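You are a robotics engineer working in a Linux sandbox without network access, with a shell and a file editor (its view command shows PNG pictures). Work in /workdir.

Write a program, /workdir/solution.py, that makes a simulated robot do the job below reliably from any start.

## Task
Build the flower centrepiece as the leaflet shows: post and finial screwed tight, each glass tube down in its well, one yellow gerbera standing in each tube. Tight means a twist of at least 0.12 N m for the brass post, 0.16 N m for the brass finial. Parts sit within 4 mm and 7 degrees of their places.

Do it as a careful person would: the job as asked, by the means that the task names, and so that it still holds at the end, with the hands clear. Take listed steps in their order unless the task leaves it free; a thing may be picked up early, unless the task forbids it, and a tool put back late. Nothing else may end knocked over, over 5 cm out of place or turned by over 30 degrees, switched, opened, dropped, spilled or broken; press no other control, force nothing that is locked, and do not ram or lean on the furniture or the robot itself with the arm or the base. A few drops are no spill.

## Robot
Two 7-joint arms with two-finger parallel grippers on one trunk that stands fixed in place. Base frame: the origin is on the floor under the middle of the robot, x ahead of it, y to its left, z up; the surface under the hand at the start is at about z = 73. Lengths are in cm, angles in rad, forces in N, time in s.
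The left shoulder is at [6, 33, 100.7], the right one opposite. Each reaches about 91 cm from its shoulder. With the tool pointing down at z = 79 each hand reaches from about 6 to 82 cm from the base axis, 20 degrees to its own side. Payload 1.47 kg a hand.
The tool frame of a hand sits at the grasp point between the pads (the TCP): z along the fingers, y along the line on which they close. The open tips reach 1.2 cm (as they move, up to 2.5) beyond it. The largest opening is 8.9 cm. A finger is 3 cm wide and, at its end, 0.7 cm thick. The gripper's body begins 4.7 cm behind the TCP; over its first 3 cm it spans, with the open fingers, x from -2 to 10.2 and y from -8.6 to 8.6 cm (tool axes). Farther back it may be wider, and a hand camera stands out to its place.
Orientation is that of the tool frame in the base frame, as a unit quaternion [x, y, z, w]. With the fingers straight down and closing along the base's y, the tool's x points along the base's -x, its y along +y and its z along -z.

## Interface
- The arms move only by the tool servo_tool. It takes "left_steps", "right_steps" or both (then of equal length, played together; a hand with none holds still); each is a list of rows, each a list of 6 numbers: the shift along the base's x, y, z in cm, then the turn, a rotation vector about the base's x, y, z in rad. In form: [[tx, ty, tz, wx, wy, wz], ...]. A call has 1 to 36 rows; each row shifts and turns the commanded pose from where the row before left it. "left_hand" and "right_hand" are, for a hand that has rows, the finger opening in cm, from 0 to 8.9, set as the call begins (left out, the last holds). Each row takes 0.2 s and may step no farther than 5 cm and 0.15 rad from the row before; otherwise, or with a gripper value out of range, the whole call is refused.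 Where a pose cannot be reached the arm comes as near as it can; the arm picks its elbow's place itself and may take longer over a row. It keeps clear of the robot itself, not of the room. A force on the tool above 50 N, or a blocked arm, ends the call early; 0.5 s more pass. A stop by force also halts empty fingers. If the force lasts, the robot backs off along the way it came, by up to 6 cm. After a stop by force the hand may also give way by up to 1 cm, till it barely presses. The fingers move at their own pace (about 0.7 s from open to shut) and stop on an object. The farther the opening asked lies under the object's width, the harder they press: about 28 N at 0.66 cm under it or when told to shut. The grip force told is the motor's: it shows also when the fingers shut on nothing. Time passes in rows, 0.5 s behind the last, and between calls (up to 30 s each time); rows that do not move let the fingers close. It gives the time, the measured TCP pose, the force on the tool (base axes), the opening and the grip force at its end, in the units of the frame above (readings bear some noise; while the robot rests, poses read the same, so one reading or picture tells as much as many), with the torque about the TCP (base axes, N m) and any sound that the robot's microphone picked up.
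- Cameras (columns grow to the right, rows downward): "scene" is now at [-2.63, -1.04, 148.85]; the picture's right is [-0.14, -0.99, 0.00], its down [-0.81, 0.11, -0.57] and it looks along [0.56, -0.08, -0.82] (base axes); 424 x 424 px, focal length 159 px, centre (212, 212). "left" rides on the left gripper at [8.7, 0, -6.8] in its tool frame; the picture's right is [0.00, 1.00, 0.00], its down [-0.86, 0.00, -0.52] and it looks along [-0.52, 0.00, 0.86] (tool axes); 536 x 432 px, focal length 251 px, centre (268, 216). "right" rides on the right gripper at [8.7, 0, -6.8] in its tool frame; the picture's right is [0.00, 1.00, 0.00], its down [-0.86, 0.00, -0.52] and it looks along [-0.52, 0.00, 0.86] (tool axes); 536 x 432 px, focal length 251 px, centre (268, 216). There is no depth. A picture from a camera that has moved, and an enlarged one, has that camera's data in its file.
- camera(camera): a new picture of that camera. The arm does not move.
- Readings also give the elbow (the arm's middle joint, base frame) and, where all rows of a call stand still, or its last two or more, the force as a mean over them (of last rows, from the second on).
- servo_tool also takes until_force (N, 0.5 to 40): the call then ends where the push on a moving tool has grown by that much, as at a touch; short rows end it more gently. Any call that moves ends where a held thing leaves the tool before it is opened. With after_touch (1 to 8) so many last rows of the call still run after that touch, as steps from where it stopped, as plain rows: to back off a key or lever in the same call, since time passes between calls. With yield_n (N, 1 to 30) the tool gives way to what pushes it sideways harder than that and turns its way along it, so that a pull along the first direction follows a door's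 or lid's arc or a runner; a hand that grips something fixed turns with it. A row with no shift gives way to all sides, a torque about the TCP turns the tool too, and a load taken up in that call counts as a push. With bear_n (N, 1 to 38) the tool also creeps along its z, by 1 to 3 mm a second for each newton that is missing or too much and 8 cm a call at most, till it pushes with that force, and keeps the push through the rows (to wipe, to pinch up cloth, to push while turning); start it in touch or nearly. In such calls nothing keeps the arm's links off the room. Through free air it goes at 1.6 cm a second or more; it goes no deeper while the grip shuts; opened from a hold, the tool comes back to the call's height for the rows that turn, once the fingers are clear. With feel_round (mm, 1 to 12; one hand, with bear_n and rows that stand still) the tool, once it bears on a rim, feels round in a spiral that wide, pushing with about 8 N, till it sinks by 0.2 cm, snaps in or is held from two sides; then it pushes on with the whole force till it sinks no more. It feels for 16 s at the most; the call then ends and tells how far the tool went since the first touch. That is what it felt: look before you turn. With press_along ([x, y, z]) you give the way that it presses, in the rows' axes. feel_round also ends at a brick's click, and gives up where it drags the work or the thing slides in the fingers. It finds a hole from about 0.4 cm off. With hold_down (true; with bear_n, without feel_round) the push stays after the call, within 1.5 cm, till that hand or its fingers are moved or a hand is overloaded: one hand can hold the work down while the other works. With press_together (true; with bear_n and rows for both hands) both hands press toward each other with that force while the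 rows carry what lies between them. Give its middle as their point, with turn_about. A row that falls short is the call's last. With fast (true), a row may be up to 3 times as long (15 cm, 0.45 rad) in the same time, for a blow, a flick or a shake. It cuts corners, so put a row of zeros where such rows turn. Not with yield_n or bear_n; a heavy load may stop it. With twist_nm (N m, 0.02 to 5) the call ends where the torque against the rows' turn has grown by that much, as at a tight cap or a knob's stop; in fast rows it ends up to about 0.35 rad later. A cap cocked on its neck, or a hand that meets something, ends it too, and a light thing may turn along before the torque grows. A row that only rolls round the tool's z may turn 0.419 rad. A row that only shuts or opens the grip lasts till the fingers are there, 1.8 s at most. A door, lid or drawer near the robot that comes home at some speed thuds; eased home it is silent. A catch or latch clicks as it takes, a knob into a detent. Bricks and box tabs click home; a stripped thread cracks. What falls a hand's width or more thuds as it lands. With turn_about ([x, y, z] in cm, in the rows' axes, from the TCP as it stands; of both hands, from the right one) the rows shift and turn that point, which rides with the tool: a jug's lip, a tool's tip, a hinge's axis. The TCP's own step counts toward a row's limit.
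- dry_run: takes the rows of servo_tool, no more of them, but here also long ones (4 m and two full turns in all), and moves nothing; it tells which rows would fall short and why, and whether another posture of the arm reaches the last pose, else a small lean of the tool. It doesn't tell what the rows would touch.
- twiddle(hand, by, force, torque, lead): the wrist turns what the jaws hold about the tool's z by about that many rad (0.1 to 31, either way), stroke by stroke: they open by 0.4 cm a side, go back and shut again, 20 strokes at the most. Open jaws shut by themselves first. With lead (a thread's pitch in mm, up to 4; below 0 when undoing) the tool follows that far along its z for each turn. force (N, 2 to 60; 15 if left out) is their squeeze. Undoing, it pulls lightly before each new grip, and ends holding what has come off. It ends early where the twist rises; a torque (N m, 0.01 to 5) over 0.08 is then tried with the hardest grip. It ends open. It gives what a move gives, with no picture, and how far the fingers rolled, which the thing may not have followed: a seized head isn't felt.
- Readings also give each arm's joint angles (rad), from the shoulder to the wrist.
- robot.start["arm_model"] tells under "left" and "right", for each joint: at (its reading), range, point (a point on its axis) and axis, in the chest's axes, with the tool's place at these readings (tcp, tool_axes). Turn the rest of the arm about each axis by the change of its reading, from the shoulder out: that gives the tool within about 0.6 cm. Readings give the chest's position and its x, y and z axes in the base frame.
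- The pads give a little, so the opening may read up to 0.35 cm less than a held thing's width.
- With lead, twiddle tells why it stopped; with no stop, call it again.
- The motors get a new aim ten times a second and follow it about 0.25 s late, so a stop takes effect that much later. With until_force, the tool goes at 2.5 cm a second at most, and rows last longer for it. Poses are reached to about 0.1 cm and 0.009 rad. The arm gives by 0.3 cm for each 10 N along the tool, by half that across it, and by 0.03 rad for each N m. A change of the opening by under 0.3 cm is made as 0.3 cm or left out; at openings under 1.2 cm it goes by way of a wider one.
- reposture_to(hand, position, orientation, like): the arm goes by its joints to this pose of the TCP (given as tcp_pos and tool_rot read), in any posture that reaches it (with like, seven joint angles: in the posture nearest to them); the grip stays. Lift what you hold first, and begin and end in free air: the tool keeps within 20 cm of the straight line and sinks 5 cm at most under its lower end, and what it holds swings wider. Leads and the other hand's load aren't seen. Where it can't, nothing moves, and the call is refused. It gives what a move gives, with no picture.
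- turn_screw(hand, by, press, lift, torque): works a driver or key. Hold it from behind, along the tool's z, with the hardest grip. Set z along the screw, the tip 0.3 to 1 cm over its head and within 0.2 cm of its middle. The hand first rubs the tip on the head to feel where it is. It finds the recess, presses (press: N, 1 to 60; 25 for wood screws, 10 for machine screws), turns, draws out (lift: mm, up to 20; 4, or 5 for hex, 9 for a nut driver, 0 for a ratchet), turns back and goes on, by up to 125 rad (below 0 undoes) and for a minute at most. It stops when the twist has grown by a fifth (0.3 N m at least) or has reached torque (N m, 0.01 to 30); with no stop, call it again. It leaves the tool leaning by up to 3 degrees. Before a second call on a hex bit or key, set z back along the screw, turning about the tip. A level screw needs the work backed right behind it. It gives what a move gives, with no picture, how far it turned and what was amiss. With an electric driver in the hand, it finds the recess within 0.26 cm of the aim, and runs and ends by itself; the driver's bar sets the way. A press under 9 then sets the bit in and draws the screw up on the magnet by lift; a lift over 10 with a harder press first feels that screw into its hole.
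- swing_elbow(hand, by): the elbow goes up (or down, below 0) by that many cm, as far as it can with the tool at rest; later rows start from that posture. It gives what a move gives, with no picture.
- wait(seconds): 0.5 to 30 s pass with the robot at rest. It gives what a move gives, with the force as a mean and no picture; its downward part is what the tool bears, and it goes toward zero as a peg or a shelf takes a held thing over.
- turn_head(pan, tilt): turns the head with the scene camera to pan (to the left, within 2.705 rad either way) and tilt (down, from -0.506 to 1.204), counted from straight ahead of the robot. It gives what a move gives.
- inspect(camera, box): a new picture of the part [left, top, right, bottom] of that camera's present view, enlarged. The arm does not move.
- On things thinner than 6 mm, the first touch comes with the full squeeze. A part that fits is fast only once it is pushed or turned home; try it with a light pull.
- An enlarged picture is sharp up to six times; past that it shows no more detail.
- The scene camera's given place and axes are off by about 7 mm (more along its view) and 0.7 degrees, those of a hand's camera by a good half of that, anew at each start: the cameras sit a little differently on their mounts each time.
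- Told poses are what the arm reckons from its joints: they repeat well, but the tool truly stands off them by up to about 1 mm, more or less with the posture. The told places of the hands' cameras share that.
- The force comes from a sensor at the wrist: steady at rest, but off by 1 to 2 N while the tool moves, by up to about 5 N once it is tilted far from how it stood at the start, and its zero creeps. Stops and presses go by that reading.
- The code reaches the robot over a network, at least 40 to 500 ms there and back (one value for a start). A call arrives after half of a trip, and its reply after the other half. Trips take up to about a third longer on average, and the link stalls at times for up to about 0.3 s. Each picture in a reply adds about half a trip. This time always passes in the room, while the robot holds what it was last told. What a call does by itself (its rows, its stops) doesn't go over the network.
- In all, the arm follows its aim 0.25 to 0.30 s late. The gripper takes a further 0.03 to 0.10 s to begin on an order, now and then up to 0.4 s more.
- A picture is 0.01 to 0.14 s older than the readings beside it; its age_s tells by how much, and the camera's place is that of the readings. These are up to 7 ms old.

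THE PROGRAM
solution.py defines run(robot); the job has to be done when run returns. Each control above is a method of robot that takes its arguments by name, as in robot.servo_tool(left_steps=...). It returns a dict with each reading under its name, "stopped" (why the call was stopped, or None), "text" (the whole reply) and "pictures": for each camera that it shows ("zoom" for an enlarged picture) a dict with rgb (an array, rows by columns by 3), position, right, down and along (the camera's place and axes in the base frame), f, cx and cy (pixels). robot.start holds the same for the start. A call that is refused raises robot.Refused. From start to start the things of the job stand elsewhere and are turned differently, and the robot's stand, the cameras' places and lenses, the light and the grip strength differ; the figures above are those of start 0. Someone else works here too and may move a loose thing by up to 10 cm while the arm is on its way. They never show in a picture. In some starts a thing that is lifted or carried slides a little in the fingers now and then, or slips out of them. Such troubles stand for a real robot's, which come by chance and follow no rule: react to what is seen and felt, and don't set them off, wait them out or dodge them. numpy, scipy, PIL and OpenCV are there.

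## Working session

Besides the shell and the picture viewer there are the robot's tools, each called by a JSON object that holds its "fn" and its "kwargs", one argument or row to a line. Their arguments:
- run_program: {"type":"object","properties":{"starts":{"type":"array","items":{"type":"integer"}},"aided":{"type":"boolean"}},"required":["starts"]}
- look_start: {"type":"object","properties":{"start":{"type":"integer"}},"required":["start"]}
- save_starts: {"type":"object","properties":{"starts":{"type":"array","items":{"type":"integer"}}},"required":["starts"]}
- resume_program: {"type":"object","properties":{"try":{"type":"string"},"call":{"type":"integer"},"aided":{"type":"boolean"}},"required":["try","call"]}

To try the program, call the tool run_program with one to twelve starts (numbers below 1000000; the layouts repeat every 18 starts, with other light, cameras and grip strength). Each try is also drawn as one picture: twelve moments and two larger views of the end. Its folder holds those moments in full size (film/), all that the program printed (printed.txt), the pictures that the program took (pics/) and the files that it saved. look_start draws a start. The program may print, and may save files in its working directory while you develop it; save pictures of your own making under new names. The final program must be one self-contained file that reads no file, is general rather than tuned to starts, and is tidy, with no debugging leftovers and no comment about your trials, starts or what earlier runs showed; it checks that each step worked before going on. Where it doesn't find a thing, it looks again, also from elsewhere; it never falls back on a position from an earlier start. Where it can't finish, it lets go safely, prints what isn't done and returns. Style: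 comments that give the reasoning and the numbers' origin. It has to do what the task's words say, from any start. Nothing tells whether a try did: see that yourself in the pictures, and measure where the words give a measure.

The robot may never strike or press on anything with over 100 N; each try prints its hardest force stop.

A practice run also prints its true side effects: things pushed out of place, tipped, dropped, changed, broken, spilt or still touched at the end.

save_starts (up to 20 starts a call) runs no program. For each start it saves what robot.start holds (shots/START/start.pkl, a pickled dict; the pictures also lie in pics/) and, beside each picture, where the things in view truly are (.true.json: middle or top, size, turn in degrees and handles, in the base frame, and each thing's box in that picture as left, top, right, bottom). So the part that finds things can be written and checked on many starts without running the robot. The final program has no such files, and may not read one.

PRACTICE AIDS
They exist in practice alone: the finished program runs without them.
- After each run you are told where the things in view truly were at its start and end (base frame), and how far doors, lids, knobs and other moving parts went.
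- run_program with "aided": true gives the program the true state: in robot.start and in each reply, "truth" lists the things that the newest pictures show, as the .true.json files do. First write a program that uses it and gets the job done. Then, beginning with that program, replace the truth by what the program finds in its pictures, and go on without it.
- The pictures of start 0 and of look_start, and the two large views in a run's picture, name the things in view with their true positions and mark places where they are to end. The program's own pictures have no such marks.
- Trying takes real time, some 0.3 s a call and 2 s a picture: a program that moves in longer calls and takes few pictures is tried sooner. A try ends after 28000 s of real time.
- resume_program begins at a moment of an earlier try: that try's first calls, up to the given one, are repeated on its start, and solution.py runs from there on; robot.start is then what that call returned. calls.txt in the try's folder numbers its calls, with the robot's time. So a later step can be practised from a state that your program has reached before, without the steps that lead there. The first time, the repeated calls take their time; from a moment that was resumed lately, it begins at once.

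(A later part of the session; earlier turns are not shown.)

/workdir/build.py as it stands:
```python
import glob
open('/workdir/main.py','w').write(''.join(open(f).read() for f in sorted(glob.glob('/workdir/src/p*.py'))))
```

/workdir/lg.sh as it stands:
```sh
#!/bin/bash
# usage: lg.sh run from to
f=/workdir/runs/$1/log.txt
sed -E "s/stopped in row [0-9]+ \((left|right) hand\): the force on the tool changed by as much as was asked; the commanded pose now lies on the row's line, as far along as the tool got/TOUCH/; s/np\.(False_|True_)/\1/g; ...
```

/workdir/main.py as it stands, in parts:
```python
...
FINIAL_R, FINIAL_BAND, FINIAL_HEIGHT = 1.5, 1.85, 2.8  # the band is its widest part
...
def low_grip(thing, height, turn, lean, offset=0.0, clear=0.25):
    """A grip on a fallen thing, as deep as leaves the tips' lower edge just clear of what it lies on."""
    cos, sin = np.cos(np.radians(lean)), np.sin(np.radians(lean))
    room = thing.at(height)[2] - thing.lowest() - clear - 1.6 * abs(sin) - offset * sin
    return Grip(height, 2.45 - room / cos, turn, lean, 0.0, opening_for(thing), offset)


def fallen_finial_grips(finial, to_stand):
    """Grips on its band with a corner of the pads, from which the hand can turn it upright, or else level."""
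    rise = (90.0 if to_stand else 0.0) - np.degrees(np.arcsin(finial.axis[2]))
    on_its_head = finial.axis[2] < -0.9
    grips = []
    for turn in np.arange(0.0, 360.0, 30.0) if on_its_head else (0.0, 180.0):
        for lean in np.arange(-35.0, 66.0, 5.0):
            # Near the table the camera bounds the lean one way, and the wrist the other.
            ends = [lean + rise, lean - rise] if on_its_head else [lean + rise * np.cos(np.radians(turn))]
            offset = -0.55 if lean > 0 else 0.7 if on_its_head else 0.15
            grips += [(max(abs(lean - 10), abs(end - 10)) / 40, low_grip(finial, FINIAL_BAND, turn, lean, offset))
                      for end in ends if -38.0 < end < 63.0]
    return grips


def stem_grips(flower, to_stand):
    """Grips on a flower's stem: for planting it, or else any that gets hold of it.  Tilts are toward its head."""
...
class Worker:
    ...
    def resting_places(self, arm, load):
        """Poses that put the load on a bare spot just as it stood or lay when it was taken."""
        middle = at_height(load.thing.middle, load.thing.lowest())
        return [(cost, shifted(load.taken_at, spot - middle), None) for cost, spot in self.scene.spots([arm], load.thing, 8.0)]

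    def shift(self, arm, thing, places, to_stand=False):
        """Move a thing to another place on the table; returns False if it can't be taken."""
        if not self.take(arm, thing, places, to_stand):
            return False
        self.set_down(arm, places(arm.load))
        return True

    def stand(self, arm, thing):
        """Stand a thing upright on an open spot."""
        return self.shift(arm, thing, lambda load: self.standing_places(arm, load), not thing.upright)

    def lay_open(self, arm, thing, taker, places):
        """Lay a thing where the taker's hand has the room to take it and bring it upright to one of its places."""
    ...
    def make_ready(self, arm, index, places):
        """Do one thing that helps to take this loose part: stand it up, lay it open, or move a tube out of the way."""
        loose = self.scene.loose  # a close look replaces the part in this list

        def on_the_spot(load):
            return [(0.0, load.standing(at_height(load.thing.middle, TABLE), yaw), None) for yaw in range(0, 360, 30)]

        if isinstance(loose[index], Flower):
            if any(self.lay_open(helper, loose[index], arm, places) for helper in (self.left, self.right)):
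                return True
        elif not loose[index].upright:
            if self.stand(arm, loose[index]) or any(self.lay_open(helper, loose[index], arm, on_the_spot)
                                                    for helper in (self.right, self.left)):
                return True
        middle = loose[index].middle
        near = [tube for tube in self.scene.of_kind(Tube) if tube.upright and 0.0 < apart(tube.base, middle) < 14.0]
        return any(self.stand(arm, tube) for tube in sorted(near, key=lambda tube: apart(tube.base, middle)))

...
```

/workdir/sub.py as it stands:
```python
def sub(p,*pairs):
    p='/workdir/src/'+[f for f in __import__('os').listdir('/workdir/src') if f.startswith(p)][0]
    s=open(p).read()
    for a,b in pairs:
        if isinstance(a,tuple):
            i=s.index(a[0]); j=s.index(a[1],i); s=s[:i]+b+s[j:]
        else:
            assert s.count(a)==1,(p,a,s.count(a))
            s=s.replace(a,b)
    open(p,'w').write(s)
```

```bash
cd /workdir && cat src/p8*.py
```

```text
# Twists in N m, as the wrist feels them.  The post's thread stiffens to about 0.21 and then meets a stop.
# It must go right onto that stop, or the finial would turn it on, and the holder's rings with it.
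# The finial gets nearly twice the task's least.
FIRST_TWIST, POST_TWIST, FINIAL_TWIST = 0.06, 0.27, 0.3
LEAST_TWIST = {"post": 0.12, "finial": 0.16}
TWIST_NOISE = 0.04
PITCH = 1.0  # mm; both threads
# How far a part slides onto its stud before the thread begins.
POST_SLIDE, FINIAL_SLIDE = 0.9, 0.4
ATTEMPTS, MOST_SETBACKS = 5, 20  # in a row, and in all


class Job(Worker):
    """The leaflet's steps."""

    surveyed = checked = False

    def upright_places(self, load, base, axis=UP):
        return [(abs(yaw) / 200, tipped(load.standing(base, yaw), base, axis), None)
                for yaw in np.arange(-120.0, 121.0, 15.0)]

    def seat(self, places, mouth):
        """Lower the right hand's load into its place, which it begins to enter at the mouth's height."""
        arm = self.right
        self.travel(arm, places(arm.load), legs=2)
        self.see_foot(arm)
        pose = arm.nearest(places(arm.load))
        placed = arm.load.at(pose)
        arm.go(shifted(pose, (mouth + 1.2 - placed.base[2]) * placed.axis), step=2.0)
        arm.settle()
        # A light touch stops at a chamfer, a steady push takes it past, and feeling round finds a missed hole.
        push = {"bear_n": 7.0, "press_along": [0.0, 0.0, -1.0]}
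        for aid in (None, push, dict(push, feel_round=3.0), push):
            if aid:
                arm.servo([STILL] * 5, **aid)
                arm.rebase()
                note("feel", len(aid), (arm.tcp - pose[:3]).round(2), arm.force)
            if not aid or arm.tcp[2] - pose[2] > 0.25:
                touched = arm.move(shifted(arm.pose, (pose[2] - 0.6 - arm.pose[2]) * placed.axis), 0.4, until_force=4.0)
                arm.rest()
                note("seat", bool(touched), (arm.tcp - pose[:3]).round(2), arm.force)
            arm.check_load()
            if arm.tcp[2] - pose[2] < 0.25:
                break
        # A part that has slid in the fingers bears early.  It is safe to let go once it is well past the mouth.
        if not touched or not -0.3 < arm.tcp[2] - pose[2] < 0.7 * (mouth - placed.base[2]):
            raise Setback(f"the {placed.name} does not go into its place")
        self.let_go(arm)

    def put_on(self, kind, places, mouth):
        self.fetch(self.right, kind, places)
        self.seat(places, mouth)
        self.scene.stacked += 1
        if kind is Holder:
            self.scene.foot.twist = 0.0
        self.right.rise(6.0)

    def put_post(self):
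        def places(load):
            return self.upright_places(load, at_height(self.scene.foot.base, FOOT_STUD_TOP - POST_SLIDE))

        self.put_on(Post, places, FOOT_STUD_TOP)

    def put_holder(self):
        def places(load):
            foot = self.scene.foot
            aligned = foot.angle - load.at(load.standing(foot.base, 0.0)).angle + 72.0 * np.arange(5)
            return [(abs(wrap(yaw)) / 200, load.standing(at_height(foot.base, POST_TOP), yaw), None) for yaw in aligned]

        self.put_on(Holder, places, FOOT_TOP + POST_LENGTH)
        self.align_holder()

    def put_finial(self):
        def places(load):
            return self.upright_places(load, at_height(self.scene.foot.base, FOOT_TOP + POST_LENGTH - FINIAL_SLIDE))

        self.put_on(Finial, places, FOOT_TOP + POST_LENGTH)

    def come_onto(self, part, tips):
        """Bring the open fingers down round a part of the stack, with their tips at this height."""
        arm, scene = self.right, self.scene
        opening = opening_for(part)

        def goals():
            point = at_height(scene.foot.base, tips + tip_length(2 * part.radius))
            return [(abs(yaw) / 100, pose_at(point, yaw), None) for yaw in (0.0, 30.0, -30.0, 60.0, -60.0)]

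        self.travel(arm, goals(), opening, legs=2)
        self.see_foot(arm)
        goal = arm.nearest(goals())
        arm.go(shifted(goal, 5.5 * UP), opening=opening)
        arm.go(shifted(goal, 0.8 * UP), until_force=6.0)
        arm.settle()
        arm.go(goal, step=0.4, until_force=6.0)

    def lift_off(self, part):
        self.right.grip(opening_for(part))
        self.right.rise(6.0)

    def twiddle(self, by, twist):
        """Turn what is between the right fingers by so many rad; returns whether the twist was reached first."""
        arm = self.right
        reply = arm.update(self.robot.twiddle(hand=arm.side, by=by, torque=twist, lead=float(np.copysign(PITCH, by))))
        arm.rebase()
        note("twiddle", by, twist, reply["stopped"], reply.get("fingers rolled"), arm.pose.round(2))
        return "rose to the torque" in (reply["stopped"] or "")

    def run_down(self, part):
        """Run a part down its thread, some 25 to 40 rad, till it begins to bind."""
        if not any(self.twiddle(31.0, FIRST_TWIST) for _ in range(4)):
            self.lift_off(part)
            raise Setback(f"the {part.name} does not take on its thread")

    def wrench(self, part, twist):
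        """Turn a part on with the hardest grip, in small steps, feeling the twist at rest after each."""
        arm = self.right
        if not arm.chain.follow(arm.joints, between(arm.pose, turned_by(arm.pose, -60.0), 1.0)):
            arm.go(turned_by(arm.pose, 70.0), opening=opening_for(part))
        arm.rest()
        zero, felt = arm.torque[2], []
        if abs(arm.grip(0.0) - 2 * part.radius) > 0.45:
            self.lift_off(part)
            raise Setback(f"the {part.name} is not between the fingers")
        # The thread binds within 45 degrees.  A weak grip slips before the full twist, which does no harm.
        while len(felt) < 18 and sum(one > twist for one in felt) < 2:
            arm.go(turned_by(arm.pose, -3.0))
            arm.rest()
            felt.append(arm.torque[2] - zero)
        note("wrench", np.round(felt, 2), arm.force)
        self.lift_off(part)
        return sorted(felt)[-2] > LEAST_TWIST[part.name] + TWIST_NOISE

    def tighten_post(self):
        for _ in range(3):
            self.come_onto(Post, FOOT_TOP + 3.0)
            self.run_down(Post)
            if self.wrench(Post, POST_TWIST):
                self.scene.fast = 1
                return
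        raise Setback("the post does not come tight")

    def align_holder(self):
        """Turn the loose holder till its rings are over the wells."""
        arm = self.right
        for _ in range(3):
            if abs(self.look_at_holder()) < 1.0:
                return
            self.come_onto(Holder, POST_TOP + RING_HEIGHT + 0.2)
            arm.grip(0.0)
            arm.go(turned_by(arm.pose, -self.scene.foot.twist))
            self.scene.foot.twist = 0.0
            self.lift_off(Holder)

    def tighten_finial(self):
        # The rings are checked while the finial barely binds: undoing it once it is tight would undo the post.
        for last in (False, False, False, True):
            self.come_onto(Finial, HUB_TOP + 1.1)
            self.run_down(Finial)
            self.lift_off(Finial)
            aligned = abs(self.look_at_holder()) < 1.6
            self.come_onto(Finial, HUB_TOP + 0.7)
            if not aligned and not last:
                self.twiddle(-1.5, FINIAL_TWIST)
                self.lift_off(Finial)
                self.align_holder()
            elif self.wrench(Finial, FINIAL_TWIST):
                self.scene.fast = 3
                self.look_at_holder()
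                return
        raise Setback("the finial does not come tight")

    def look_at_holder(self):
        """Measure the foot and the holder on it from above; returns how far the rings are turned from the wells."""
        foot = self.scene.foot
        view = self.look(self.right, at_height(foot.base, POST_TOP), FOOT_R + 0.5)
        # The holder may have turned by more than a fit can follow: first find its dark spokes.
        brightness, hub = view.tones()[..., 2].copy(), at_height(foot.base, POST_TOP + RING_HEIGHT)
        foot.twist = min(np.arange(-36.0, 36.0, 4.0), key=lambda twist: np.nanmean(
            view.read(brightness, np.linspace(hub, five_places(hub, foot.angle + twist), 12)[4:8])))
        self.see_foot(self.right, view)
        return self.scene.foot.twist

    def put_tube(self):
        arm, scene = self.right, self.scene
        well = min(set(range(5)) - scene.tubes)

        def places(load):
            tube = scene.foot.tube(well)
            return self.upright_places(load, tube.base, tube.axis)

        self.fetch(arm, Tube, places)
        self.seat(places, POST_TOP + RING_HEIGHT)
        scene.tubes.add(well)
        arm.rise(6.0)
        self.see_tube(well, arm.photo(*scene.foot.tube(well).sight()))
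        if well not in scene.tubes:
            raise Setback("the tube is not seen down in its well")

    def letting_down(self, pose, well):
        """The two poses by which the hand lays an upright stem onto its tube's rim, away from the other flowers.

        A stem that topples freely strikes the rim, and its end kicks out till it leans by 9 degrees.
        So it is leant half the way in the grip, and the rest of the way against one loosened finger.
        """
        tube, side = self.scene.foot.tube(well), tool_axes(*pose[3:])[:, 1]
        outward = unit(at_height(tube.base - self.scene.foot.base, 0.0))
        side = side * np.copysign(1.0, side @ outward)
        leant = tipped(pose, tube.at(TUBE_FLOOR), unit(tube.axis + np.radians(2.6) * unit(side + 0.7 * outward)))
        return leant, shifted(leant, 0.4 * side)

    def flower_places(self, load, wells):
        """Poses with the stem upright and as deep in a tube as the fingers allow."""
        goals, obstacles = [], self.scene.obstacles(without=self.scene.loose)
        for rank, well in enumerate(wells):
            floor = self.scene.foot.tube(well).at(TUBE_FLOOR)
            for way in np.arange(-95.0, 16.0, 5.0):  # of the fingers; these keep the hand side on to the right camera
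                pose = load.standing(floor, way + load.grip.turn)
                pose = shifted(pose, max(TUBE_TOP + 0.42 - hand_corners(pose, 0.0)[:16, 2].min(), 0.0) * UP)
                last = self.letting_down(pose, well)[1]
                if all(hand_room(shifted(last, -back * fingers(last)), load.grip.opening, obstacles) > 0.2
                       for back in (0.0, 3.0, 6.5)):
                    goals.append((3.0 * rank + abs(way + 40) / 80, pose, well))
        return goals

    def see_stem(self):
        """Measure how the flower sits in the left hand, from the side."""
        load, pose = self.left.load, self.left.measured()
        axes = tool_axes(*pose[3:])

        def held(change):
            axis = Rotation.from_rotvec([0.0, change[2], 0.0]).apply(load.axis)
            return load.base + load.grip.height * (load.axis - axis) + [change[0], 0.0, change[1]], axis

        def shape(change):
            base, axis = held(change)
            return Flower(pose[:3] + axes @ base, axes @ axis).shape(load.grip.height - 3.0)

        view = self.right.photo(load.at(pose).at(5.0), 8.0)
        change, shares = fit([view], shape, np.zeros(3), [1.0, 0.6, 0.15], (2.0, 1.0, 0.5, 0.25, 0.15))
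        note("stem", change.round(3), shares.round(2))
        if shares.mean() < 0.45:
            raise Setback("the stem is not to be seen under the left hand")
        load.base, load.axis = held(change)

    def put_flower(self):
        arm, scene = self.left, self.scene
        self.watch()
        self.see_foot(self.right)
        # The farthest tube comes first, so that the hand never reaches past a standing flower.
        wells = sorted(scene.tubes - scene.flowers, key=lambda well: -apart(scene.foot.tube(well).base, arm.shoulder))
        self.fetch(arm, Flower, lambda load: self.flower_places(load, wells[:1]))
        _, well = self.travel(arm, self.flower_places(arm.load, wells), legs=2)
        arm.settle()
        self.see_stem()
        pose = arm.nearest(self.flower_places(arm.load, [well]))
        above = TUBE_TOP + 1.5 - arm.load.at(pose).base[2]
        arm.go(shifted(pose, (arm.pose[2] - pose[2]) * UP))
        arm.go(shifted(pose, above * UP), step=2.0)
        arm.settle()
        arm.move(pose, step=0.5, until_force=4.0)
        note("plant", (arm.tcp - pose[:3]).round(2), pose.round(1), arm.force)
        arm.check_load()
        if arm.tcp[2] - pose[2] > 2.5:
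            raise Setback("the stem does not go into its tube")
        leant, aside = self.letting_down(arm.pose, well)
        arm.move(arm.unwrapped(leant), step=0.2, until_force=3.0)
        opening, arm.load = arm.load.grip.opening, None
        arm.grip(1.25)  # the least opening that the fingers go to directly
        arm.move(shifted(arm.pose, (aside - leant)[:3]), step=0.1)
        arm.grip(opening)
        scene.flowers.add(well)
        arm.go(shifted(arm.pose, -6.5 * fingers(arm.pose)), step=1.0)
        self.home(arm)
        if not has_flower(scene.foot.tube(well), [self.right.photo(scene.foot.flower(well).at(HEAD_AT), 6.0)]):
            raise Setback("the flower is not seen standing in its tube")

    def last_look(self):
        foot = self.scene.foot
        self.home(self.left)
        view = self.look(self.right, at_height(foot.base, WELL_BOTTOM + HEAD_AT), 11.0)
        if not all(has_flower(foot.tube(well), [view]) for well in range(5)):
            raise Setback("a tube has no flower standing in it")
        self.checked = True

    def clear_hands(self):
        """Put back what the hands hold and move them out of the way."""
        for arm in (self.left, self.right):
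            arm.rest()
            arm.rebase()
            if arm.load and arm.holds():
                try:
                    self.set_down(arm, [(0.0, arm.load.taken_at, None)])
                except Setback:  # it slipped on the way, or its old place is out of reach
                    if arm.holds():
                        self.set_down(arm, self.resting_places(arm, arm.load))
            arm.load = None
            self.home(arm)

    def to_do(self):
        """The names and the methods of the steps that are left, in the leaflet's order."""
        scene = self.scene
        steps = [(scene.stacked < 1, "post on the foot", self.put_post),
                 (scene.fast < 1, "post tight", self.tighten_post),
                 (scene.stacked < 2, "holder on the post", self.put_holder),
                 (scene.stacked < 3, "finial on the post", self.put_finial),
                 (scene.fast < 3, "finial tight", self.tighten_finial)]
        steps += [(len(scene.tubes) < count, f"tube {count}", self.put_tube) for count in range(1, 6)]
        steps += [(len(scene.flowers) < count, f"flower {count}", self.put_flower) for count in range(1, 6)]
        steps += [(not self.checked, "last look", self.last_look)]
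        return [(name, step) for left, name, step in steps if left]

    def build(self):
        in_a_row = setbacks = 0
        while self.to_do() and in_a_row < ATTEMPTS and setbacks < MOST_SETBACKS:
            try:
                if not self.surveyed:
                    self.clear_hands()
                    self.survey()
                    self.surveyed = True
                note("STEP", self.to_do()[0][0])
                _, step = self.to_do()[0]
                step()
                in_a_row = 0
            except (Setback, self.robot.Refused) as setback:
                print(f"Setback: {setback}.")
                in_a_row, setbacks, self.surveyed = in_a_row + 1, setbacks + 1, False
        for _ in range(2):
            with contextlib.suppress(Setback, self.robot.Refused):
                self.clear_hands()
        left = [name for name, _ in self.to_do()]
        print(f"Not done: {', '.join(left)}." if left else "The centrepiece is built.")


def note(*words):
    pass


def run(robot):
    Job(robot).build()
```

```bash
cd /workdir && cat > e1.py <<'EOF'
from sub import sub
sub('p6', ('''                      for end in ends if -38.0 < end < 63.0]
    return grips
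''','''                      for end in ends if -38.0 < end < 63.0]
        if on_its_head and not to_stand:  # this one needs the least room, but can only bring it elsewhere as it is
            grips.append((3.0, low_grip(finial, FINIAL_BAND, turn, 5.0)))
    return grips
'''))
sub('p7', ('''            if self.stand(arm, loose[index]) or any(self.lay_open(helper, loose[index], arm, on_the_spot)
                                                    for helper in (self.right, self.left)):
                return True
''','''            if (self.stand(arm, loose[index])
                    or any(self.lay_open(helper, loose[index], arm, on_the_spot) for helper in (self.right, self.left))
                    or self.shift(arm, loose[index], lambda load: self.resting_places(arm, load))):
                return True
'''))
EOF
python3 e1.py && python3 build.py && python3 -c "import main" && ls -d runs/035* && ./lg.sh $(ls -d runs/035_start46) 500 760 | head -70
```

```text
runs/035_start44
runs/035_start46
runs/035_start47
runs/035_start48
runs/035_start49
runs/035_start50
runs/035_start51
runs/035_start52
runs/035_start53
runs/035_start54
runs/035_start55
runs/035_start56sed: can't read /workdir/runs/runs/035_start46/log.txt: No such file or directory
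```

```bash
cd /workdir && cat lg.sh sm.sh; W=200 ./lg.sh 035_start46 480 900 | head -70; W=200 ./lg.sh 035_start48 | grep -E "STEP flower|grip flower|head|plant|stem|END" | head -40
```

```text
#!/bin/bash
# usage: lg.sh run from to
f=/workdir/runs/$1/log.txt
sed -E "s/stopped in row [0-9]+ \((left|right) hand\): the force on the tool changed by as much as was asked; the commanded pose now lies on the row's line, as far along as the tool got/TOUCH/; s/np\.(False_|True_)/\1/g; s/array//g; s/np.float64//g; s/^#([0-9]+) t[0-9]+ /#\1 /; s/ +/ /g" $f | grep -v -E "servo_tool: *(TOUCH)?$" | awk -v a=${2:-0} -v b=${3:-99999} '{n=$1; sub("#","",n); if(n+0>=a && n+0<=b) print}' | cut -c1-${W:-170}
#!/bin/bash
# usage: sm.sh RUNPREFIX : one summary per try
for d in /workdir/runs/$1*/; do echo "== $d $(tail -n1 $d/printed.txt)"; grep -E "PRINT|^END|Error|out of reach" $d/log.txt | sed -E 's/stopped in row [0-9]+ //; s/; the commanded pose.*//; s/ y-?[0-9]+ t/ t/3g; s/ger r[0-9.]+ z82.[56] t/g/g; s/tub r(5.9|6.0|6.1) z79.0 t[01];/T/g' | cut -c1-${W:-220}; done
#484 v96 holder [ 47.5 -19.17 80.21] [ 0.01 -0. 1. ] 0.55 [0.92 0.68 0.85 0.86 0.72] 
#488 v97 confirm [ 45.57 -38.99 72.91] True 0.91 
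#492 v98 confirm [ 60.84 -25.15 72.95] True 0.99 
#496 v99 confirm [ 64.97 -19.3 72.98] True 0.99 
#500 v100 confirm [ 32.41 -53.24 72.92] True 0.88 
#505 v101 confirm [ 36.18 -29.68 74.3 ] False 0.73 
#511 v102 end 0.87 0.15 
#517 v103 end 0.35 0.58 
#517 v103 ends [ 36.2 -24.7 74.3] [0.01 1. 0. ] [(0.7166666666666667), (-0.2333333333333334)] TRUE [36.2, -24.6, 74.3] yaw 180.0 tilt 90 z [72.4, 76.1]
#517 v103 survey [('flower', ([47.8, 10.9, 75.9]), False), ('flower', ([65.2, 8.2, 75.9]), False), ('flower', ([58.5, 13.2, 75.9]), False), ('flower', ([54.4, 6. , 75.9]), False), ('flower', ([43.7, 3
#517 v103 STEP finial on the post 
#529 v105 examine [ 39.2 -36.03 74.41] [ 0.03 0.06 -1. ] 0.95 TRUE [39.2, -36.0, 74.5] yaw -111.0 tilt 176 z [72.9, 76.0]
#531 v105 lay open right [(([ 52., -53., 74.]), 87), (([ 56., -50., 74.]), 91), (([33., -8., 74.]), 154), (([33., -1., 74.]), 160), (([33., 15., 74.]), 171), (([ 60., -52., 74.]), 91), (([ 49., -50., 
#536 v106 see finial [ 39.19 -36.1 75.73] [ 0. 0.07 -1. ] [0.88] TRUE [39.2, -36.0, 74.5] yaw -111.0 tilt 176 z [72.9, 76.0]
#538 v106 lay open left [(([33., -8., 74.]), 154), (([33., -1., 74.]), 160), (([33., 3., 74.]), 164), (([33., 13., 74.]), 170), (([ 33., -12., 74.]), 148), (([33., 8., 74.]), 167), (([36., -9., 74.]),
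#543 v107 see finial [ 39.14 -36.16 75.71] [-0.02 0.1 -0.99] [1.] TRUE [39.2, -36.0, 74.5] yaw -111.0 tilt 176 z [72.9, 76.0]
 #544 servo_tool: stops so far: 1 | stopped in row 6 (left hand): the arm was blocked (hand on the other arm); the commanded pose is now the measured one
 #545 reposture_to: stops so far: 1
 #547 servo_tool: stops so far: 1
#547 v107 PRINT Setback: the right hand did not get to its goal (it fell short). 
 #548 wait: stops so far: 1
 #549 wait: stops so far: 1
 #550 servo_tool: stops so far: 1
 #551 reposture_to: stops so far: 1
 #552 servo_tool: stops so far: 1
 #553 wait: stops so far: 1
 #555 servo_tool: stops so far: 1
 #556 wait: stops so far: 1
 #558 servo_tool: stops so far: 1
 #559 wait: stops so far: 1
 #561 servo_tool: stops so far: 1
 #562 wait: stops so far: 1
 #564 servo_tool: stops so far: 1
 #565 wait: stops so far: 1
 #567 servo_tool: stops so far: 1
 #568 wait: stops so far: 1
 #570 servo_tool: stops so far: 1
 #571 wait: stops so far: 1
 #573 servo_tool: stops so far: 1
 #574 wait: stops so far: 1
 #576 servo_tool: stops so far: 1
 #577 wait: stops so far: 1
 #579 servo_tool: stops so far: 1
 #580 reposture_to: stops so far: 1
 #581 servo_tool: stops so far: 1
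 #582 wait: stops so far: 1
 #584 servo_tool: stops so far: 1
 #585 wait: stops so far: 1
 #587 servo_tool: stops so far: 1
 #588 wait: stops so far: 1
 #590 servo_tool: stops so far: 1
 #591 wait: stops so far: 1
 #593 servo_tool: stops so far: 1
 #594 wait: stops so far: 1
 #596 servo_tool: stops so far: 1
 #597 wait: stops so far: 1
 #599 servo_tool: stops so far: 1
 #600 wait: stops so far: 1
 #602 servo_tool: stops so far: 1
 #603 wait: stops so far: 1
 #605 servo_tool: stops so far: 1
 #606 wait: stops so far: 1
 #608 servo_tool: stops so far: 1
 #609 reposture_to: stops so far: 1
#609 v125 holder [ 47.48 -19.17 80.2 ] [0. 0. 1.] 0.55 [0.92 0.68 0.68 0.89 0.77] 
 #611 servo_tool: stops so far: 1
 #612 wait: stops so far: 1
#613 v126 confirm [ 64.96 -19.3 73. ] True 1.0 
 #615 servo_tool: stops so far: 1
 #616 wait: stops so far: 1
#501 v72 STEP flower 1 
#509 v74 grip flower [ 11.9 1.6 180. 17.91 0. 2.6 0. ] 
#527 v76 stem [-0.07 -0.04 0.01] [[0.92 0.85]] est [ 67.02 -19.83 94.94] TRUE [67.0, -19.8, 94.9] yaw -60.0 tilt 0 z [86.7, 103.1]
#533 v76 plant [-0.01 -0. 0.07] [ 66.3 -18.5 86.7 120. -72.2 0. ] [-0.6 0.7 2.6] est [ 67. -19.8 82.68] TRUE [67.0, -19.8, 82.6] yaw -61.0 tilt 0 z [74.4, 90.8]
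#542 v77 head [0.99] (6.1,-2.1 t6)
#542 v77 STEP flower 2 
#549 v79 grip flower [12.1 1.6 0. -8.98 12. 2.6 0. ] 
#569 v81 stem [ 0.14 -0.08 -0.01] [[0.94 0.83]] est [ 60.85 -23.29 100.95] TRUE [60.8, -23.2, 100.9] yaw -69.0 tilt 1 z [92.6, 109.1]
#575 v81 plant [-0.04 0.01 0.24] [ 60.1 -22.2 86.5 -55. 81.6 0. ] [-0.4 0.5 1. ] est [ 60.89 -23.36 82.79] TRUE [60.9, -23.4, 82.6] yaw -70.0 tilt 0 z [74.4, 90.8]
#584 v82 head [1.] (6.1,-2.1 t6) (-0.4,-6.6 t8)
#584 v82 STEP flower 3 
#591 v84 grip flower [ 11.9 1.6 0. -18.1 0. 2.6 0. ] 
#612 v86 stem [ 0.07 -0.05 -0.01] [[0.96 0.83]] est [ 65.41 -12.94 100.96] TRUE [65.4, -12.9, 100.9] yaw -40.0 tilt 0 z [92.7, 109.1]
#617 v86 plant [ 0.01 -0.02 0.13] [ 64.2 -11.9 86.7 -40. 72.4 0. ] [-0.3 0.2 1.8] est [ 65.39 -12.93 82.74] TRUE [65.4, -12.9, 82.6] yaw -40.0 tilt 0 z [74.4, 90.8]
#626 v87 head [0.98] (4.1,5.2 t4) (6.1,-2.0 t6) (-0.4,-6.5 t8)
#626 v87 STEP flower 4 
#633 v89 grip flower [ 11.9 1.6 0. -17.69 0. 2.6 0. ] 
#652 v91 stem [ 0.09 -0.33 0.01] [[0.96 0.88]] est [ 55.6 -18.9 100.95] TRUE [55.4, -18.7, 100.9] yaw -39.0 tilt 1 z [92.7, 109.1]
#657 v91 plant [ 0.04 -0. 0.13] [ 54.7 -18.1 86.7 -40. 72.5 0. ] [-0.7 0.6 1.2] est [ 55.7 -18.9 82.81] TRUE [55.7, -18.9, 82.6] yaw -39.0 tilt 0 z [74.4, 90.8]
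#666 v92 head [1.] (4.1,5.2 t4) (6.1,-2.0 t6) (-6.3,-1.5 t6) (-0.4,-6.5 t8)
#666 v92 STEP flower 5 
#673 v94 grip flower [ 11.9 1.6 0. -17.32 0. 2.6 0. ] 
#692 v96 stem [ 0.2 0.04 -0.03] [[0.96 0.85]] est [ 58.29 -12.34 100.93] TRUE [58.3, -12.3, 100.9] yaw -34.0 tilt 2 z [92.7, 109.2]
#698 v96 plant [ 0.04 -0.03 0.06] [ 57. -11.5 86.7 -35. 73. 0. ] [-0.5 0.4 1.6] est [ 58.32 -12.41 82.78] TRUE [58.3, -12.4, 82.6] yaw -35.0 tilt 0 z [74.4, 90.8]
#707 v97 head [0.99] (4.2,5.2 t4) (-3.1,5.7 t5) (6.2,-2.0 t6) (-6.2,-1.5 t6) (-0.3,-6.5 t8)
#711 v98 head [1.] (4.2,5.2 t4) (-3.1,5.7 t5) (6.2,-2.0 t6) (-6.2,-1.5 t6) (-0.3,-6.5 t8)
#711 v98 head [1.] (4.2,5.2 t4) (-3.1,5.7 t5) (6.2,-2.0 t6) (-6.2,-1.5 t6) (-0.3,-6.5 t8)
#711 v98 head [1.] (4.2,5.2 t4) (-3.1,5.7 t5) (6.2,-2.0 t6) (-6.2,-1.5 t6) (-0.3,-6.5 t8)
#711 v98 head [1.] (4.2,5.2 t4) (-3.1,5.7 t5) (6.2,-2.0 t6) (-6.2,-1.5 t6) (-0.3,-6.5 t8)
#711 v98 head [1.] (4.2,5.2 t4) (-3.1,5.7 t5) (6.2,-2.0 t6) (-6.2,-1.5 t6) (-0.3,-6.5 t8)
END fin r0.0 z83.3 y22 t0; pos r0.0 z78.9 y93 t0; hol r0.5 z81.1 y0 t0; tub r6.0 z79.0 y40 t0; tub r6.1 z79.0 y-59 t0; tub r6.0 z79.0 y49 t0; tub r6.0 z79.0 y49 t0; tub r5.9 z79.0 y-25 t0; foo r0.0 z7
```

```bash
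cd /workdir && sed -n 514,520p runs/035_start46/calls.txt | cut -c1-150; cat > solution.py <<'EOF'
import sys; sys.path.insert(0,'/workdir')
import devrun
def run(robot): devrun.run(robot, resume=('035_start46',517), attempts=3)
EOF
```

```text
514 799.8 s servo_tool
515 800.6 s servo_tool
516 801.6 s wait
517 801.7 s inspect
518 802.2 s dry_run
519 803.0 s servo_tool
520 805.8 s servo_tool
```

{"fn": "resume_program", "kwargs": {
  "try": "035_start46",
  "call": 517,
  "aided": true
}}

```text
start 46: the program ran to its end; ended at 2708 s after 1163 calls; force stops 0; side effects: none; picture: runs/039_start46/film.png
truly, at the start (base frame, cm): marble foot middle [47.5, -19.1, 74.5], turned -8.0 degrees; five-ring tube holder middle [56.1, -56.9, 73.8], turned -76.0 degrees; glass flower tube middle [60.8, -25.2, 78.0], turned 72.0 degrees; glass flower tube middle [45.5, -39.0, 78.0], turned -131.0 degrees; glass flower tube middle [64.9, -19.4, 78.0], turned 166.0 degrees; glass flower tube middle [32.4, -53.2, 78.0], turned 170.0 degrees; glass flower tube middle [36.1, -24.8, 74.3], turned 179.0 degrees; yellow silk gerbera middle [43.7, 3.9, 75.9], turned -63.0 degrees; yellow silk gerbera middle [47.8, 10.8, 75.9], turned 117.0 degrees; yellow silk gerbera middle [54.4, 6.1, 75.9], turned -63.0 degrees; yellow silk gerbera middle [58.6, 13.0, 75.9], turned 117.0 degrees; yellow silk gerbera middle [65.2, 8.3, 75.9], turned -63.0 degrees; brass post middle [37.9, -43.8, 74.1], turned 106.0 degrees; brass finial middle [32.4, -46.3, 74.4], turned -172.0 degrees; wooden tube stand middle [49.0, -32.8, 73.8], turned -90.0 degrees; wooden flower rest middle [53.8, 9.0, 74.6], turned -78.0 degrees
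truly, at the end (base frame, cm): marble foot middle [47.5, -19.1, 74.5], turned -8.0 degrees; five-ring tube holder middle [47.6, -19.7, 81.1], turned -79.0 degrees; glass flower tube middle [60.8, -25.2, 78.0], turned 72.0 degrees; glass flower tube middle [46.1, -45.3, 78.0], turned -137.0 degrees; glass flower tube middle [64.9, -19.4, 78.0], turned 166.0 degrees; glass flower tube middle [32.4, -53.2, 78.0], turned 170.0 degrees; glass flower tube middle [36.2, -24.6, 74.3], turned 180.0 degrees; yellow silk gerbera middle [43.7, 3.9, 75.9], turned -63.0 degrees; yellow silk gerbera middle [47.8, 10.8, 75.9], turned 117.0 degrees; yellow silk gerbera middle [54.4, 6.1, 75.9], turned -63.0 degrees; yellow silk gerbera middle [58.6, 13.0, 75.9], turned 117.0 degrees; yellow silk gerbera middle [65.2, 8.3, 75.9], turned -63.0 degrees; brass post middle [47.5, -19.1, 78.9], turned -1.0 degrees; brass finial middle [39.2, -36.0, 74.5], turned -111.0 degrees; crank knob middle [37.5, 32.0, 74.7], turned -90.0 degrees; spinner crank middle [37.5, 41.9, 74.4], turned -90.0 degrees
Setback: the tube slipped out of the fingers.
Setback: there is no room to take the finial.
Setback: there is no room to take the finial.
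Not done: finial on the post, finial tight, tube 1, tube 2, tube 3, tube 4, tube 5, flower 1, flower 2, flower 3, flower 4, flower 5, last look.
calls 1678 pictures 183 time 2708 cpu 483
```

```bash
cd /workdir && W=260 ./lg.sh 039_start46 0 830 | head -70
```

```text
#517 v0 STEP finial on the post 
#527 v2 examine [ 39.19 -36.02 74.38] [ 0.02 0.06 -1. ] 0.95 TRUE [39.2, -36.0, 74.5] yaw -111.0 tilt 176 z [72.9, 76.0]
#530 v2 lay open right [(([ 52., -53., 74.]), 87), (([ 56., -50., 74.]), 91), (([33., -8., 74.]), 154), (([33., -1., 74.]), 160), (([33., 15., 74.]), 171), (([ 60., -52., 74.]), 91), (([ 49., -50., 74.]), -131), (([ 52., -48., 74.]), -128), (([ 56., -45., 74.]
#534 v3 see finial [ 39.19 -36.12 75.71] [ 0. 0.08 -1. ] [0.85] TRUE [39.2, -36.0, 74.5] yaw -111.0 tilt 176 z [72.9, 76.0]
#537 v3 lay open left [(([33., -8., 74.]), 154), (([33., -1., 74.]), 160), (([33., 3., 74.]), 164), (([33., 13., 74.]), 170), (([ 33., -12., 74.]), 148), (([33., 8., 74.]), 167), (([36., 1., 74.]), 158), (([36., 16., 74.]), 168), (([36., 11., 74.]), 166), (([3
#541 v4 see finial [ 39.16 -36.11 75.69] [-0.02 0.1 -0.99] [1.] TRUE [39.2, -36.0, 74.5] yaw -111.0 tilt 176 z [72.9, 76.0]
#548 v5 see finial [ 39.14 -36.12 75.65] [ 0.01 0.08 -1. ] [0.85] TRUE [39.2, -36.0, 74.5] yaw -111.0 tilt 176 z [72.9, 76.0]
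#554 v6 see tube [ 45.59 -38.99 72.92] [0. 0. 1.] [1. 0.81] TRUE [45.5, -39.0, 78.0] yaw -131.0 tilt 0 z [73.0, 83.0]
#554 v6 grip tube [7.6 2.45 0. 0. 0. 4.6 0. ] 
#558 v7 see tube [ 45.58 -38.99 73.04] [0. 0. 1.] [0.85 0.96] TRUE [45.5, -39.0, 78.0] yaw -131.0 tilt 0 z [73.0, 83.0]
#563 v7 gripped 2.57 [-0.02 0.06 0.11] [-0.2 -0.2 -0.2] 
#567 v7 set down [-0.01 -0.01 0.03] [ 0.3 -0.1 0.3] est [ 46.09 -45.33 78.03] TRUE [46.0, -45.4, 78.0] yaw -131.0 tilt 0 z [73.0, 83.0]
#578 v9 examine [ 39.19 -36.04 74.36] [ 0.03 0.05 -1. ] 0.96 TRUE [39.2, -36.0, 74.5] yaw -111.0 tilt 176 z [72.9, 76.0]
#581 v9 lay open right [(([ 57., -50., 74.]), 92), (([33., -8., 74.]), 154), (([33., -1., 74.]), 160), (([33., 15., 74.]), 171), (([33., 3., 74.]), 164), (([ 61., -52., 74.]), 91), (([33., 10., 74.]), 169), (([ 57., -50., 74.]), -128), (([ 53., -53., 74.]), -1
#585 v10 see finial [ 39.17 -36.11 75.69] [ 0.01 0.07 -1. ] [0.83] TRUE [39.2, -36.0, 74.5] yaw -111.0 tilt 176 z [72.9, 76.0]
#588 v10 lay open left [(([33., -8., 74.]), 154), (([33., -1., 74.]), 160), (([33., 3., 74.]), 164), (([33., 13., 74.]), 170), (([ 33., -12., 74.]), 148), (([33., 8., 74.]), 167), (([36., 1., 74.]), 158), (([36., 16., 74.]), 168), (([36., 11., 74.]), 166), (([
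#592 v11 see finial [ 39.04 -36.09 75.68] [ 0.04 0.07 -1. ] [1.] TRUE [39.2, -36.0, 74.5] yaw -111.0 tilt 176 z [72.9, 76.0]
#599 v12 see finial [ 39.13 -36.08 75.63] [ 0.01 0.07 -1. ] [0.83] TRUE [39.2, -36.0, 74.5] yaw -111.0 tilt 176 z [72.9, 76.0]
#605 v13 see tube [ 46.1 -45.36 72.92] [-0. -0. 1.] [1. 0.79] TRUE [46.0, -45.4, 78.0] yaw -131.0 tilt 0 z [73.0, 83.0]
#605 v13 grip tube [7.6 2.45 0. 0. 0. 4.6 0. ] 
#609 v14 see tube [ 46.1 -45.36 73.04] [-0. -0. 1.] [0.9 0.96] TRUE [46.0, -45.4, 78.0] yaw -131.0 tilt 0 z [73.0, 83.0]
#614 v14 gripped 2.57 [ 0.1 -0.07 -0.01] [-0.1 -0.3 0.1] 
#618 v14 set down [ 0.03 -0.06 0.01] [ 0. -0.3 0.2] est [ 46.13 -45.39 78.01] TRUE [46.1, -45.4, 78.0] yaw -131.0 tilt 1 z [73.0, 83.0]
#629 v16 examine [ 39.19 -36.04 74.35] [ 0.03 0.05 -1. ] 0.96 TRUE [39.2, -36.0, 74.5] yaw -111.0 tilt 176 z [72.9, 76.0]
#632 v16 lay open right [(([ 57., -50., 74.]), 92), (([33., -8., 74.]), 154), (([33., -1., 74.]), 160), (([33., 15., 74.]), 171), (([33., 3., 74.]), 164), (([ 61., -52., 74.]), 91), (([33., 10., 74.]), 169), (([ 57., -50., 74.]), -128), (([ 53., -53., 74.]), -
#636 v17 see finial [ 39.19 -36.1 75.69] [ 0.01 0.08 -1. ] [0.81] TRUE [39.2, -36.0, 74.5] yaw -111.0 tilt 176 z [72.9, 76.0]
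#639 v17 lay open left [(([33., -8., 74.]), 154), (([33., -1., 74.]), 160), (([33., 3., 74.]), 164), (([33., 13., 74.]), 170), (([ 33., -12., 74.]), 148), (([33., 8., 74.]), 167), (([36., 1., 74.]), 158), (([36., 16., 74.]), 168), (([36., 11., 74.]), 166), (([
#643 v18 see finial [ 39.16 -36.19 75.67] [-0.02 0.13 -0.99] [1.] TRUE [39.2, -36.0, 74.5] yaw -111.0 tilt 176 z [72.9, 76.0]
#650 v19 see finial [ 39.14 -36.11 75.63] [ 0.01 0.08 -1. ] [0.83] TRUE [39.2, -36.0, 74.5] yaw -111.0 tilt 176 z [72.9, 76.0]
#656 v20 see tube [ 46.09 -45.33 72.94] [-0. -0. 1.] [1. 0.79] TRUE [46.0, -45.3, 78.0] yaw -131.0 tilt 0 z [73.0, 83.0]
#656 v20 grip tube [7.6 2.45 0. 0. 0. 4.6 0. ] 
#660 v21 see tube [ 46.09 -45.33 73.04] [-0. -0. 1.] [0.9 0.96] TRUE [46.0, -45.3, 78.0] yaw -131.0 tilt 0 z [73.0, 83.0]
#666 v21 gripped 2.57 [-0.01 -0.01 0.02] [-0.4 -0.3 2.3] 
 #667 servo_tool: stopped in row 5 (right hand): the held thing left the tool; the commanded pose is now the measured one
#667 v21 PRINT Setback: the tube slipped out of the fingers. 
#729 v39 holder [ 47.49 -19.19 80.2 ] [-0. 0. 1.] 0.55 [0.92 0.69 0.69 0.89 0.8 ] 
#732 v40 confirm [ 45.87 -44.87 72.93] True 0.9 
#735 v41 confirm [ 64.98 -19.33 72.98] True 1.0 
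#738 v42 confirm [ 60.83 -25.15 72.96] True 0.99 
#741 v43 confirm [ 32.39 -53.27 72.93] True 0.88 
#745 v44 confirm [ 36.18 -29.68 74.3 ] False 0.73 
#755 v46 ends [ 36.2 -24.7 74.3] [0.01 1. 0. ] [np.float32(0.0852108), np.float32(0.6740451)] TRUE [36.2, -24.6, 74.3] yaw 180.0 tilt 90 z [72.4, 76.1]
#755 v46 survey [('flower', ([54.4, 5.9, 75.9]), False), ('flower', ([65.2, 8.2, 75.9]), False), ('flower', ([43.7, 3.7, 76. ]), False), ('flower', ([47.8, 10.9, 75.9]), False), ('flower', ([58.5, 13.1, 75.9]), False), ('finial', ([ 39.2, -35.9, 74.4]), False_
#755 v46 STEP finial on the post 
#765 v48 examine [ 39.21 -36.04 74.42] [ 0.03 0.05 -1. ] 0.93 TRUE [39.2, -36.0, 74.5] yaw -111.0 tilt 176 z [72.9, 76.0]
#768 v48 lay open right [(([33., -8., 74.]), 154), (([ 59., -50., 74.]), 92), (([33., -1., 74.]), 160), (([33., 15., 74.]), 171), (([33., 3., 74.]), 164), (([ 55., -52., 74.]), -131), (([ 59., -50., 74.]), -128), (([ 62., -44., 74.]), -121), (([ 51., -53., 74.
#772 v49 see finial [ 39.19 -36.11 75.75] [ 0.01 0.09 -1. ] [0.85] TRUE [39.2, -36.0, 74.5] yaw -111.0 tilt 176 z [72.9, 76.0]
#775 v49 lay open left [(([33., -8., 74.]), 154), (([33., -1., 74.]), 160), (([33., 3., 74.]), 164), (([33., 13., 74.]), 170), (([ 33., -12., 74.]), 148), (([33., 8., 74.]), 167), (([36., 1., 74.]), 158), (([36., 16., 74.]), 168), (([36., 11., 74.]), 166), (([
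#779 v50 see finial [ 39.12 -36.12 75.73] [-0.01 0.09 -1. ] [0.98] TRUE [39.2, -36.0, 74.5] yaw -111.0 tilt 176 z [72.9, 76.0]
#786 v51 see finial [ 39.16 -36.11 75.67] [ 0.01 0.07 -1. ] [0.83] TRUE [39.2, -36.0, 74.5] yaw -111.0 tilt 176 z [72.9, 76.0]
#792 v52 see tube [ 45.84 -44.86 72.94] [0. 0. 1.] [1. 0.79] TRUE [45.8, -44.8, 78.0] yaw -138.0 tilt 0 z [73.0, 83.0]
#792 v52 grip tube [7.6 2.45 0. 0. 0. 4.6 0. ] 
#796 v53 see tube [ 45.84 -44.86 73.01] [0. 0. 1.] [0.92 0.96] TRUE [45.8, -44.8, 78.0] yaw -138.0 tilt 0 z [73.0, 83.0]
#801 v53 gripped 2.51 [ 0.05 -0.03 0.01] [-0.2 -0.5 -0.1] 
#805 v53 set down [ 0.01 0.01 -0. ] [ 0.2 -0.5 0.7] est [ 46.11 -45.28 78. ] TRUE [46.1, -45.3, 78.0] yaw -138.0 tilt 1 z [73.0, 83.0]
#816 v55 examine [ 39.21 -36.04 74.37] [ 0.03 0.05 -1. ] 0.95 TRUE [39.2, -36.0, 74.5] yaw -111.0 tilt 176 z [72.9, 76.0]
#819 v55 lay open right [(([ 57., -50., 74.]), 92), (([33., -8., 74.]), 154), (([33., -1., 74.]), 160), (([33., 15., 74.]), 171), (([33., 3., 74.]), 164), (([ 61., -52., 74.]), 91), (([33., 10., 74.]), 169), (([ 57., -50., 74.]), -128), (([ 53., -53., 74.]), -
#823 v56 see finial [ 39.18 -36.12 75.71] [ 0.01 0.07 -1. ] [0.83] TRUE [39.2, -36.0, 74.5] yaw -111.0 tilt 176 z [72.9, 76.0]
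#826 v56 lay open left [(([33., -8., 74.]), 154), (([33., -1., 74.]), 160), (([33., 3., 74.]), 164), (([33., 13., 74.]), 170), (([ 33., -12., 74.]), 148), (([33., 8., 74.]), 167), (([36., 1., 74.]), 158), (([36., 16., 74.]), 168), (([36., 11., 74.]), 166), (([
#830 v57 see finial [ 39.02 -36.01 75.7 ] [ 0.05 0.01 -1. ] [1.] TRUE [39.2, -36.0, 74.5] yaw -111.0 tilt 176 z [72.9, 76.0]
END fin r18.8 z74.5 y-103 t176; pos r0.0 z78.9 y7 t0; hol r0.6 z81.1 y1 t0; tub r14.6 z78.0 y80 t0; tub r26.2 z78.0 y-129 t0; tub r17.4 z78.0 y174 t0; tub r37.3 z78.0 y178 t0; tub r12.6 z74.3 y-172 t90; foo r0.0 z74.5 y0 t0; ger r23.3 z75.9 y-55 t90; ger r29.9
```

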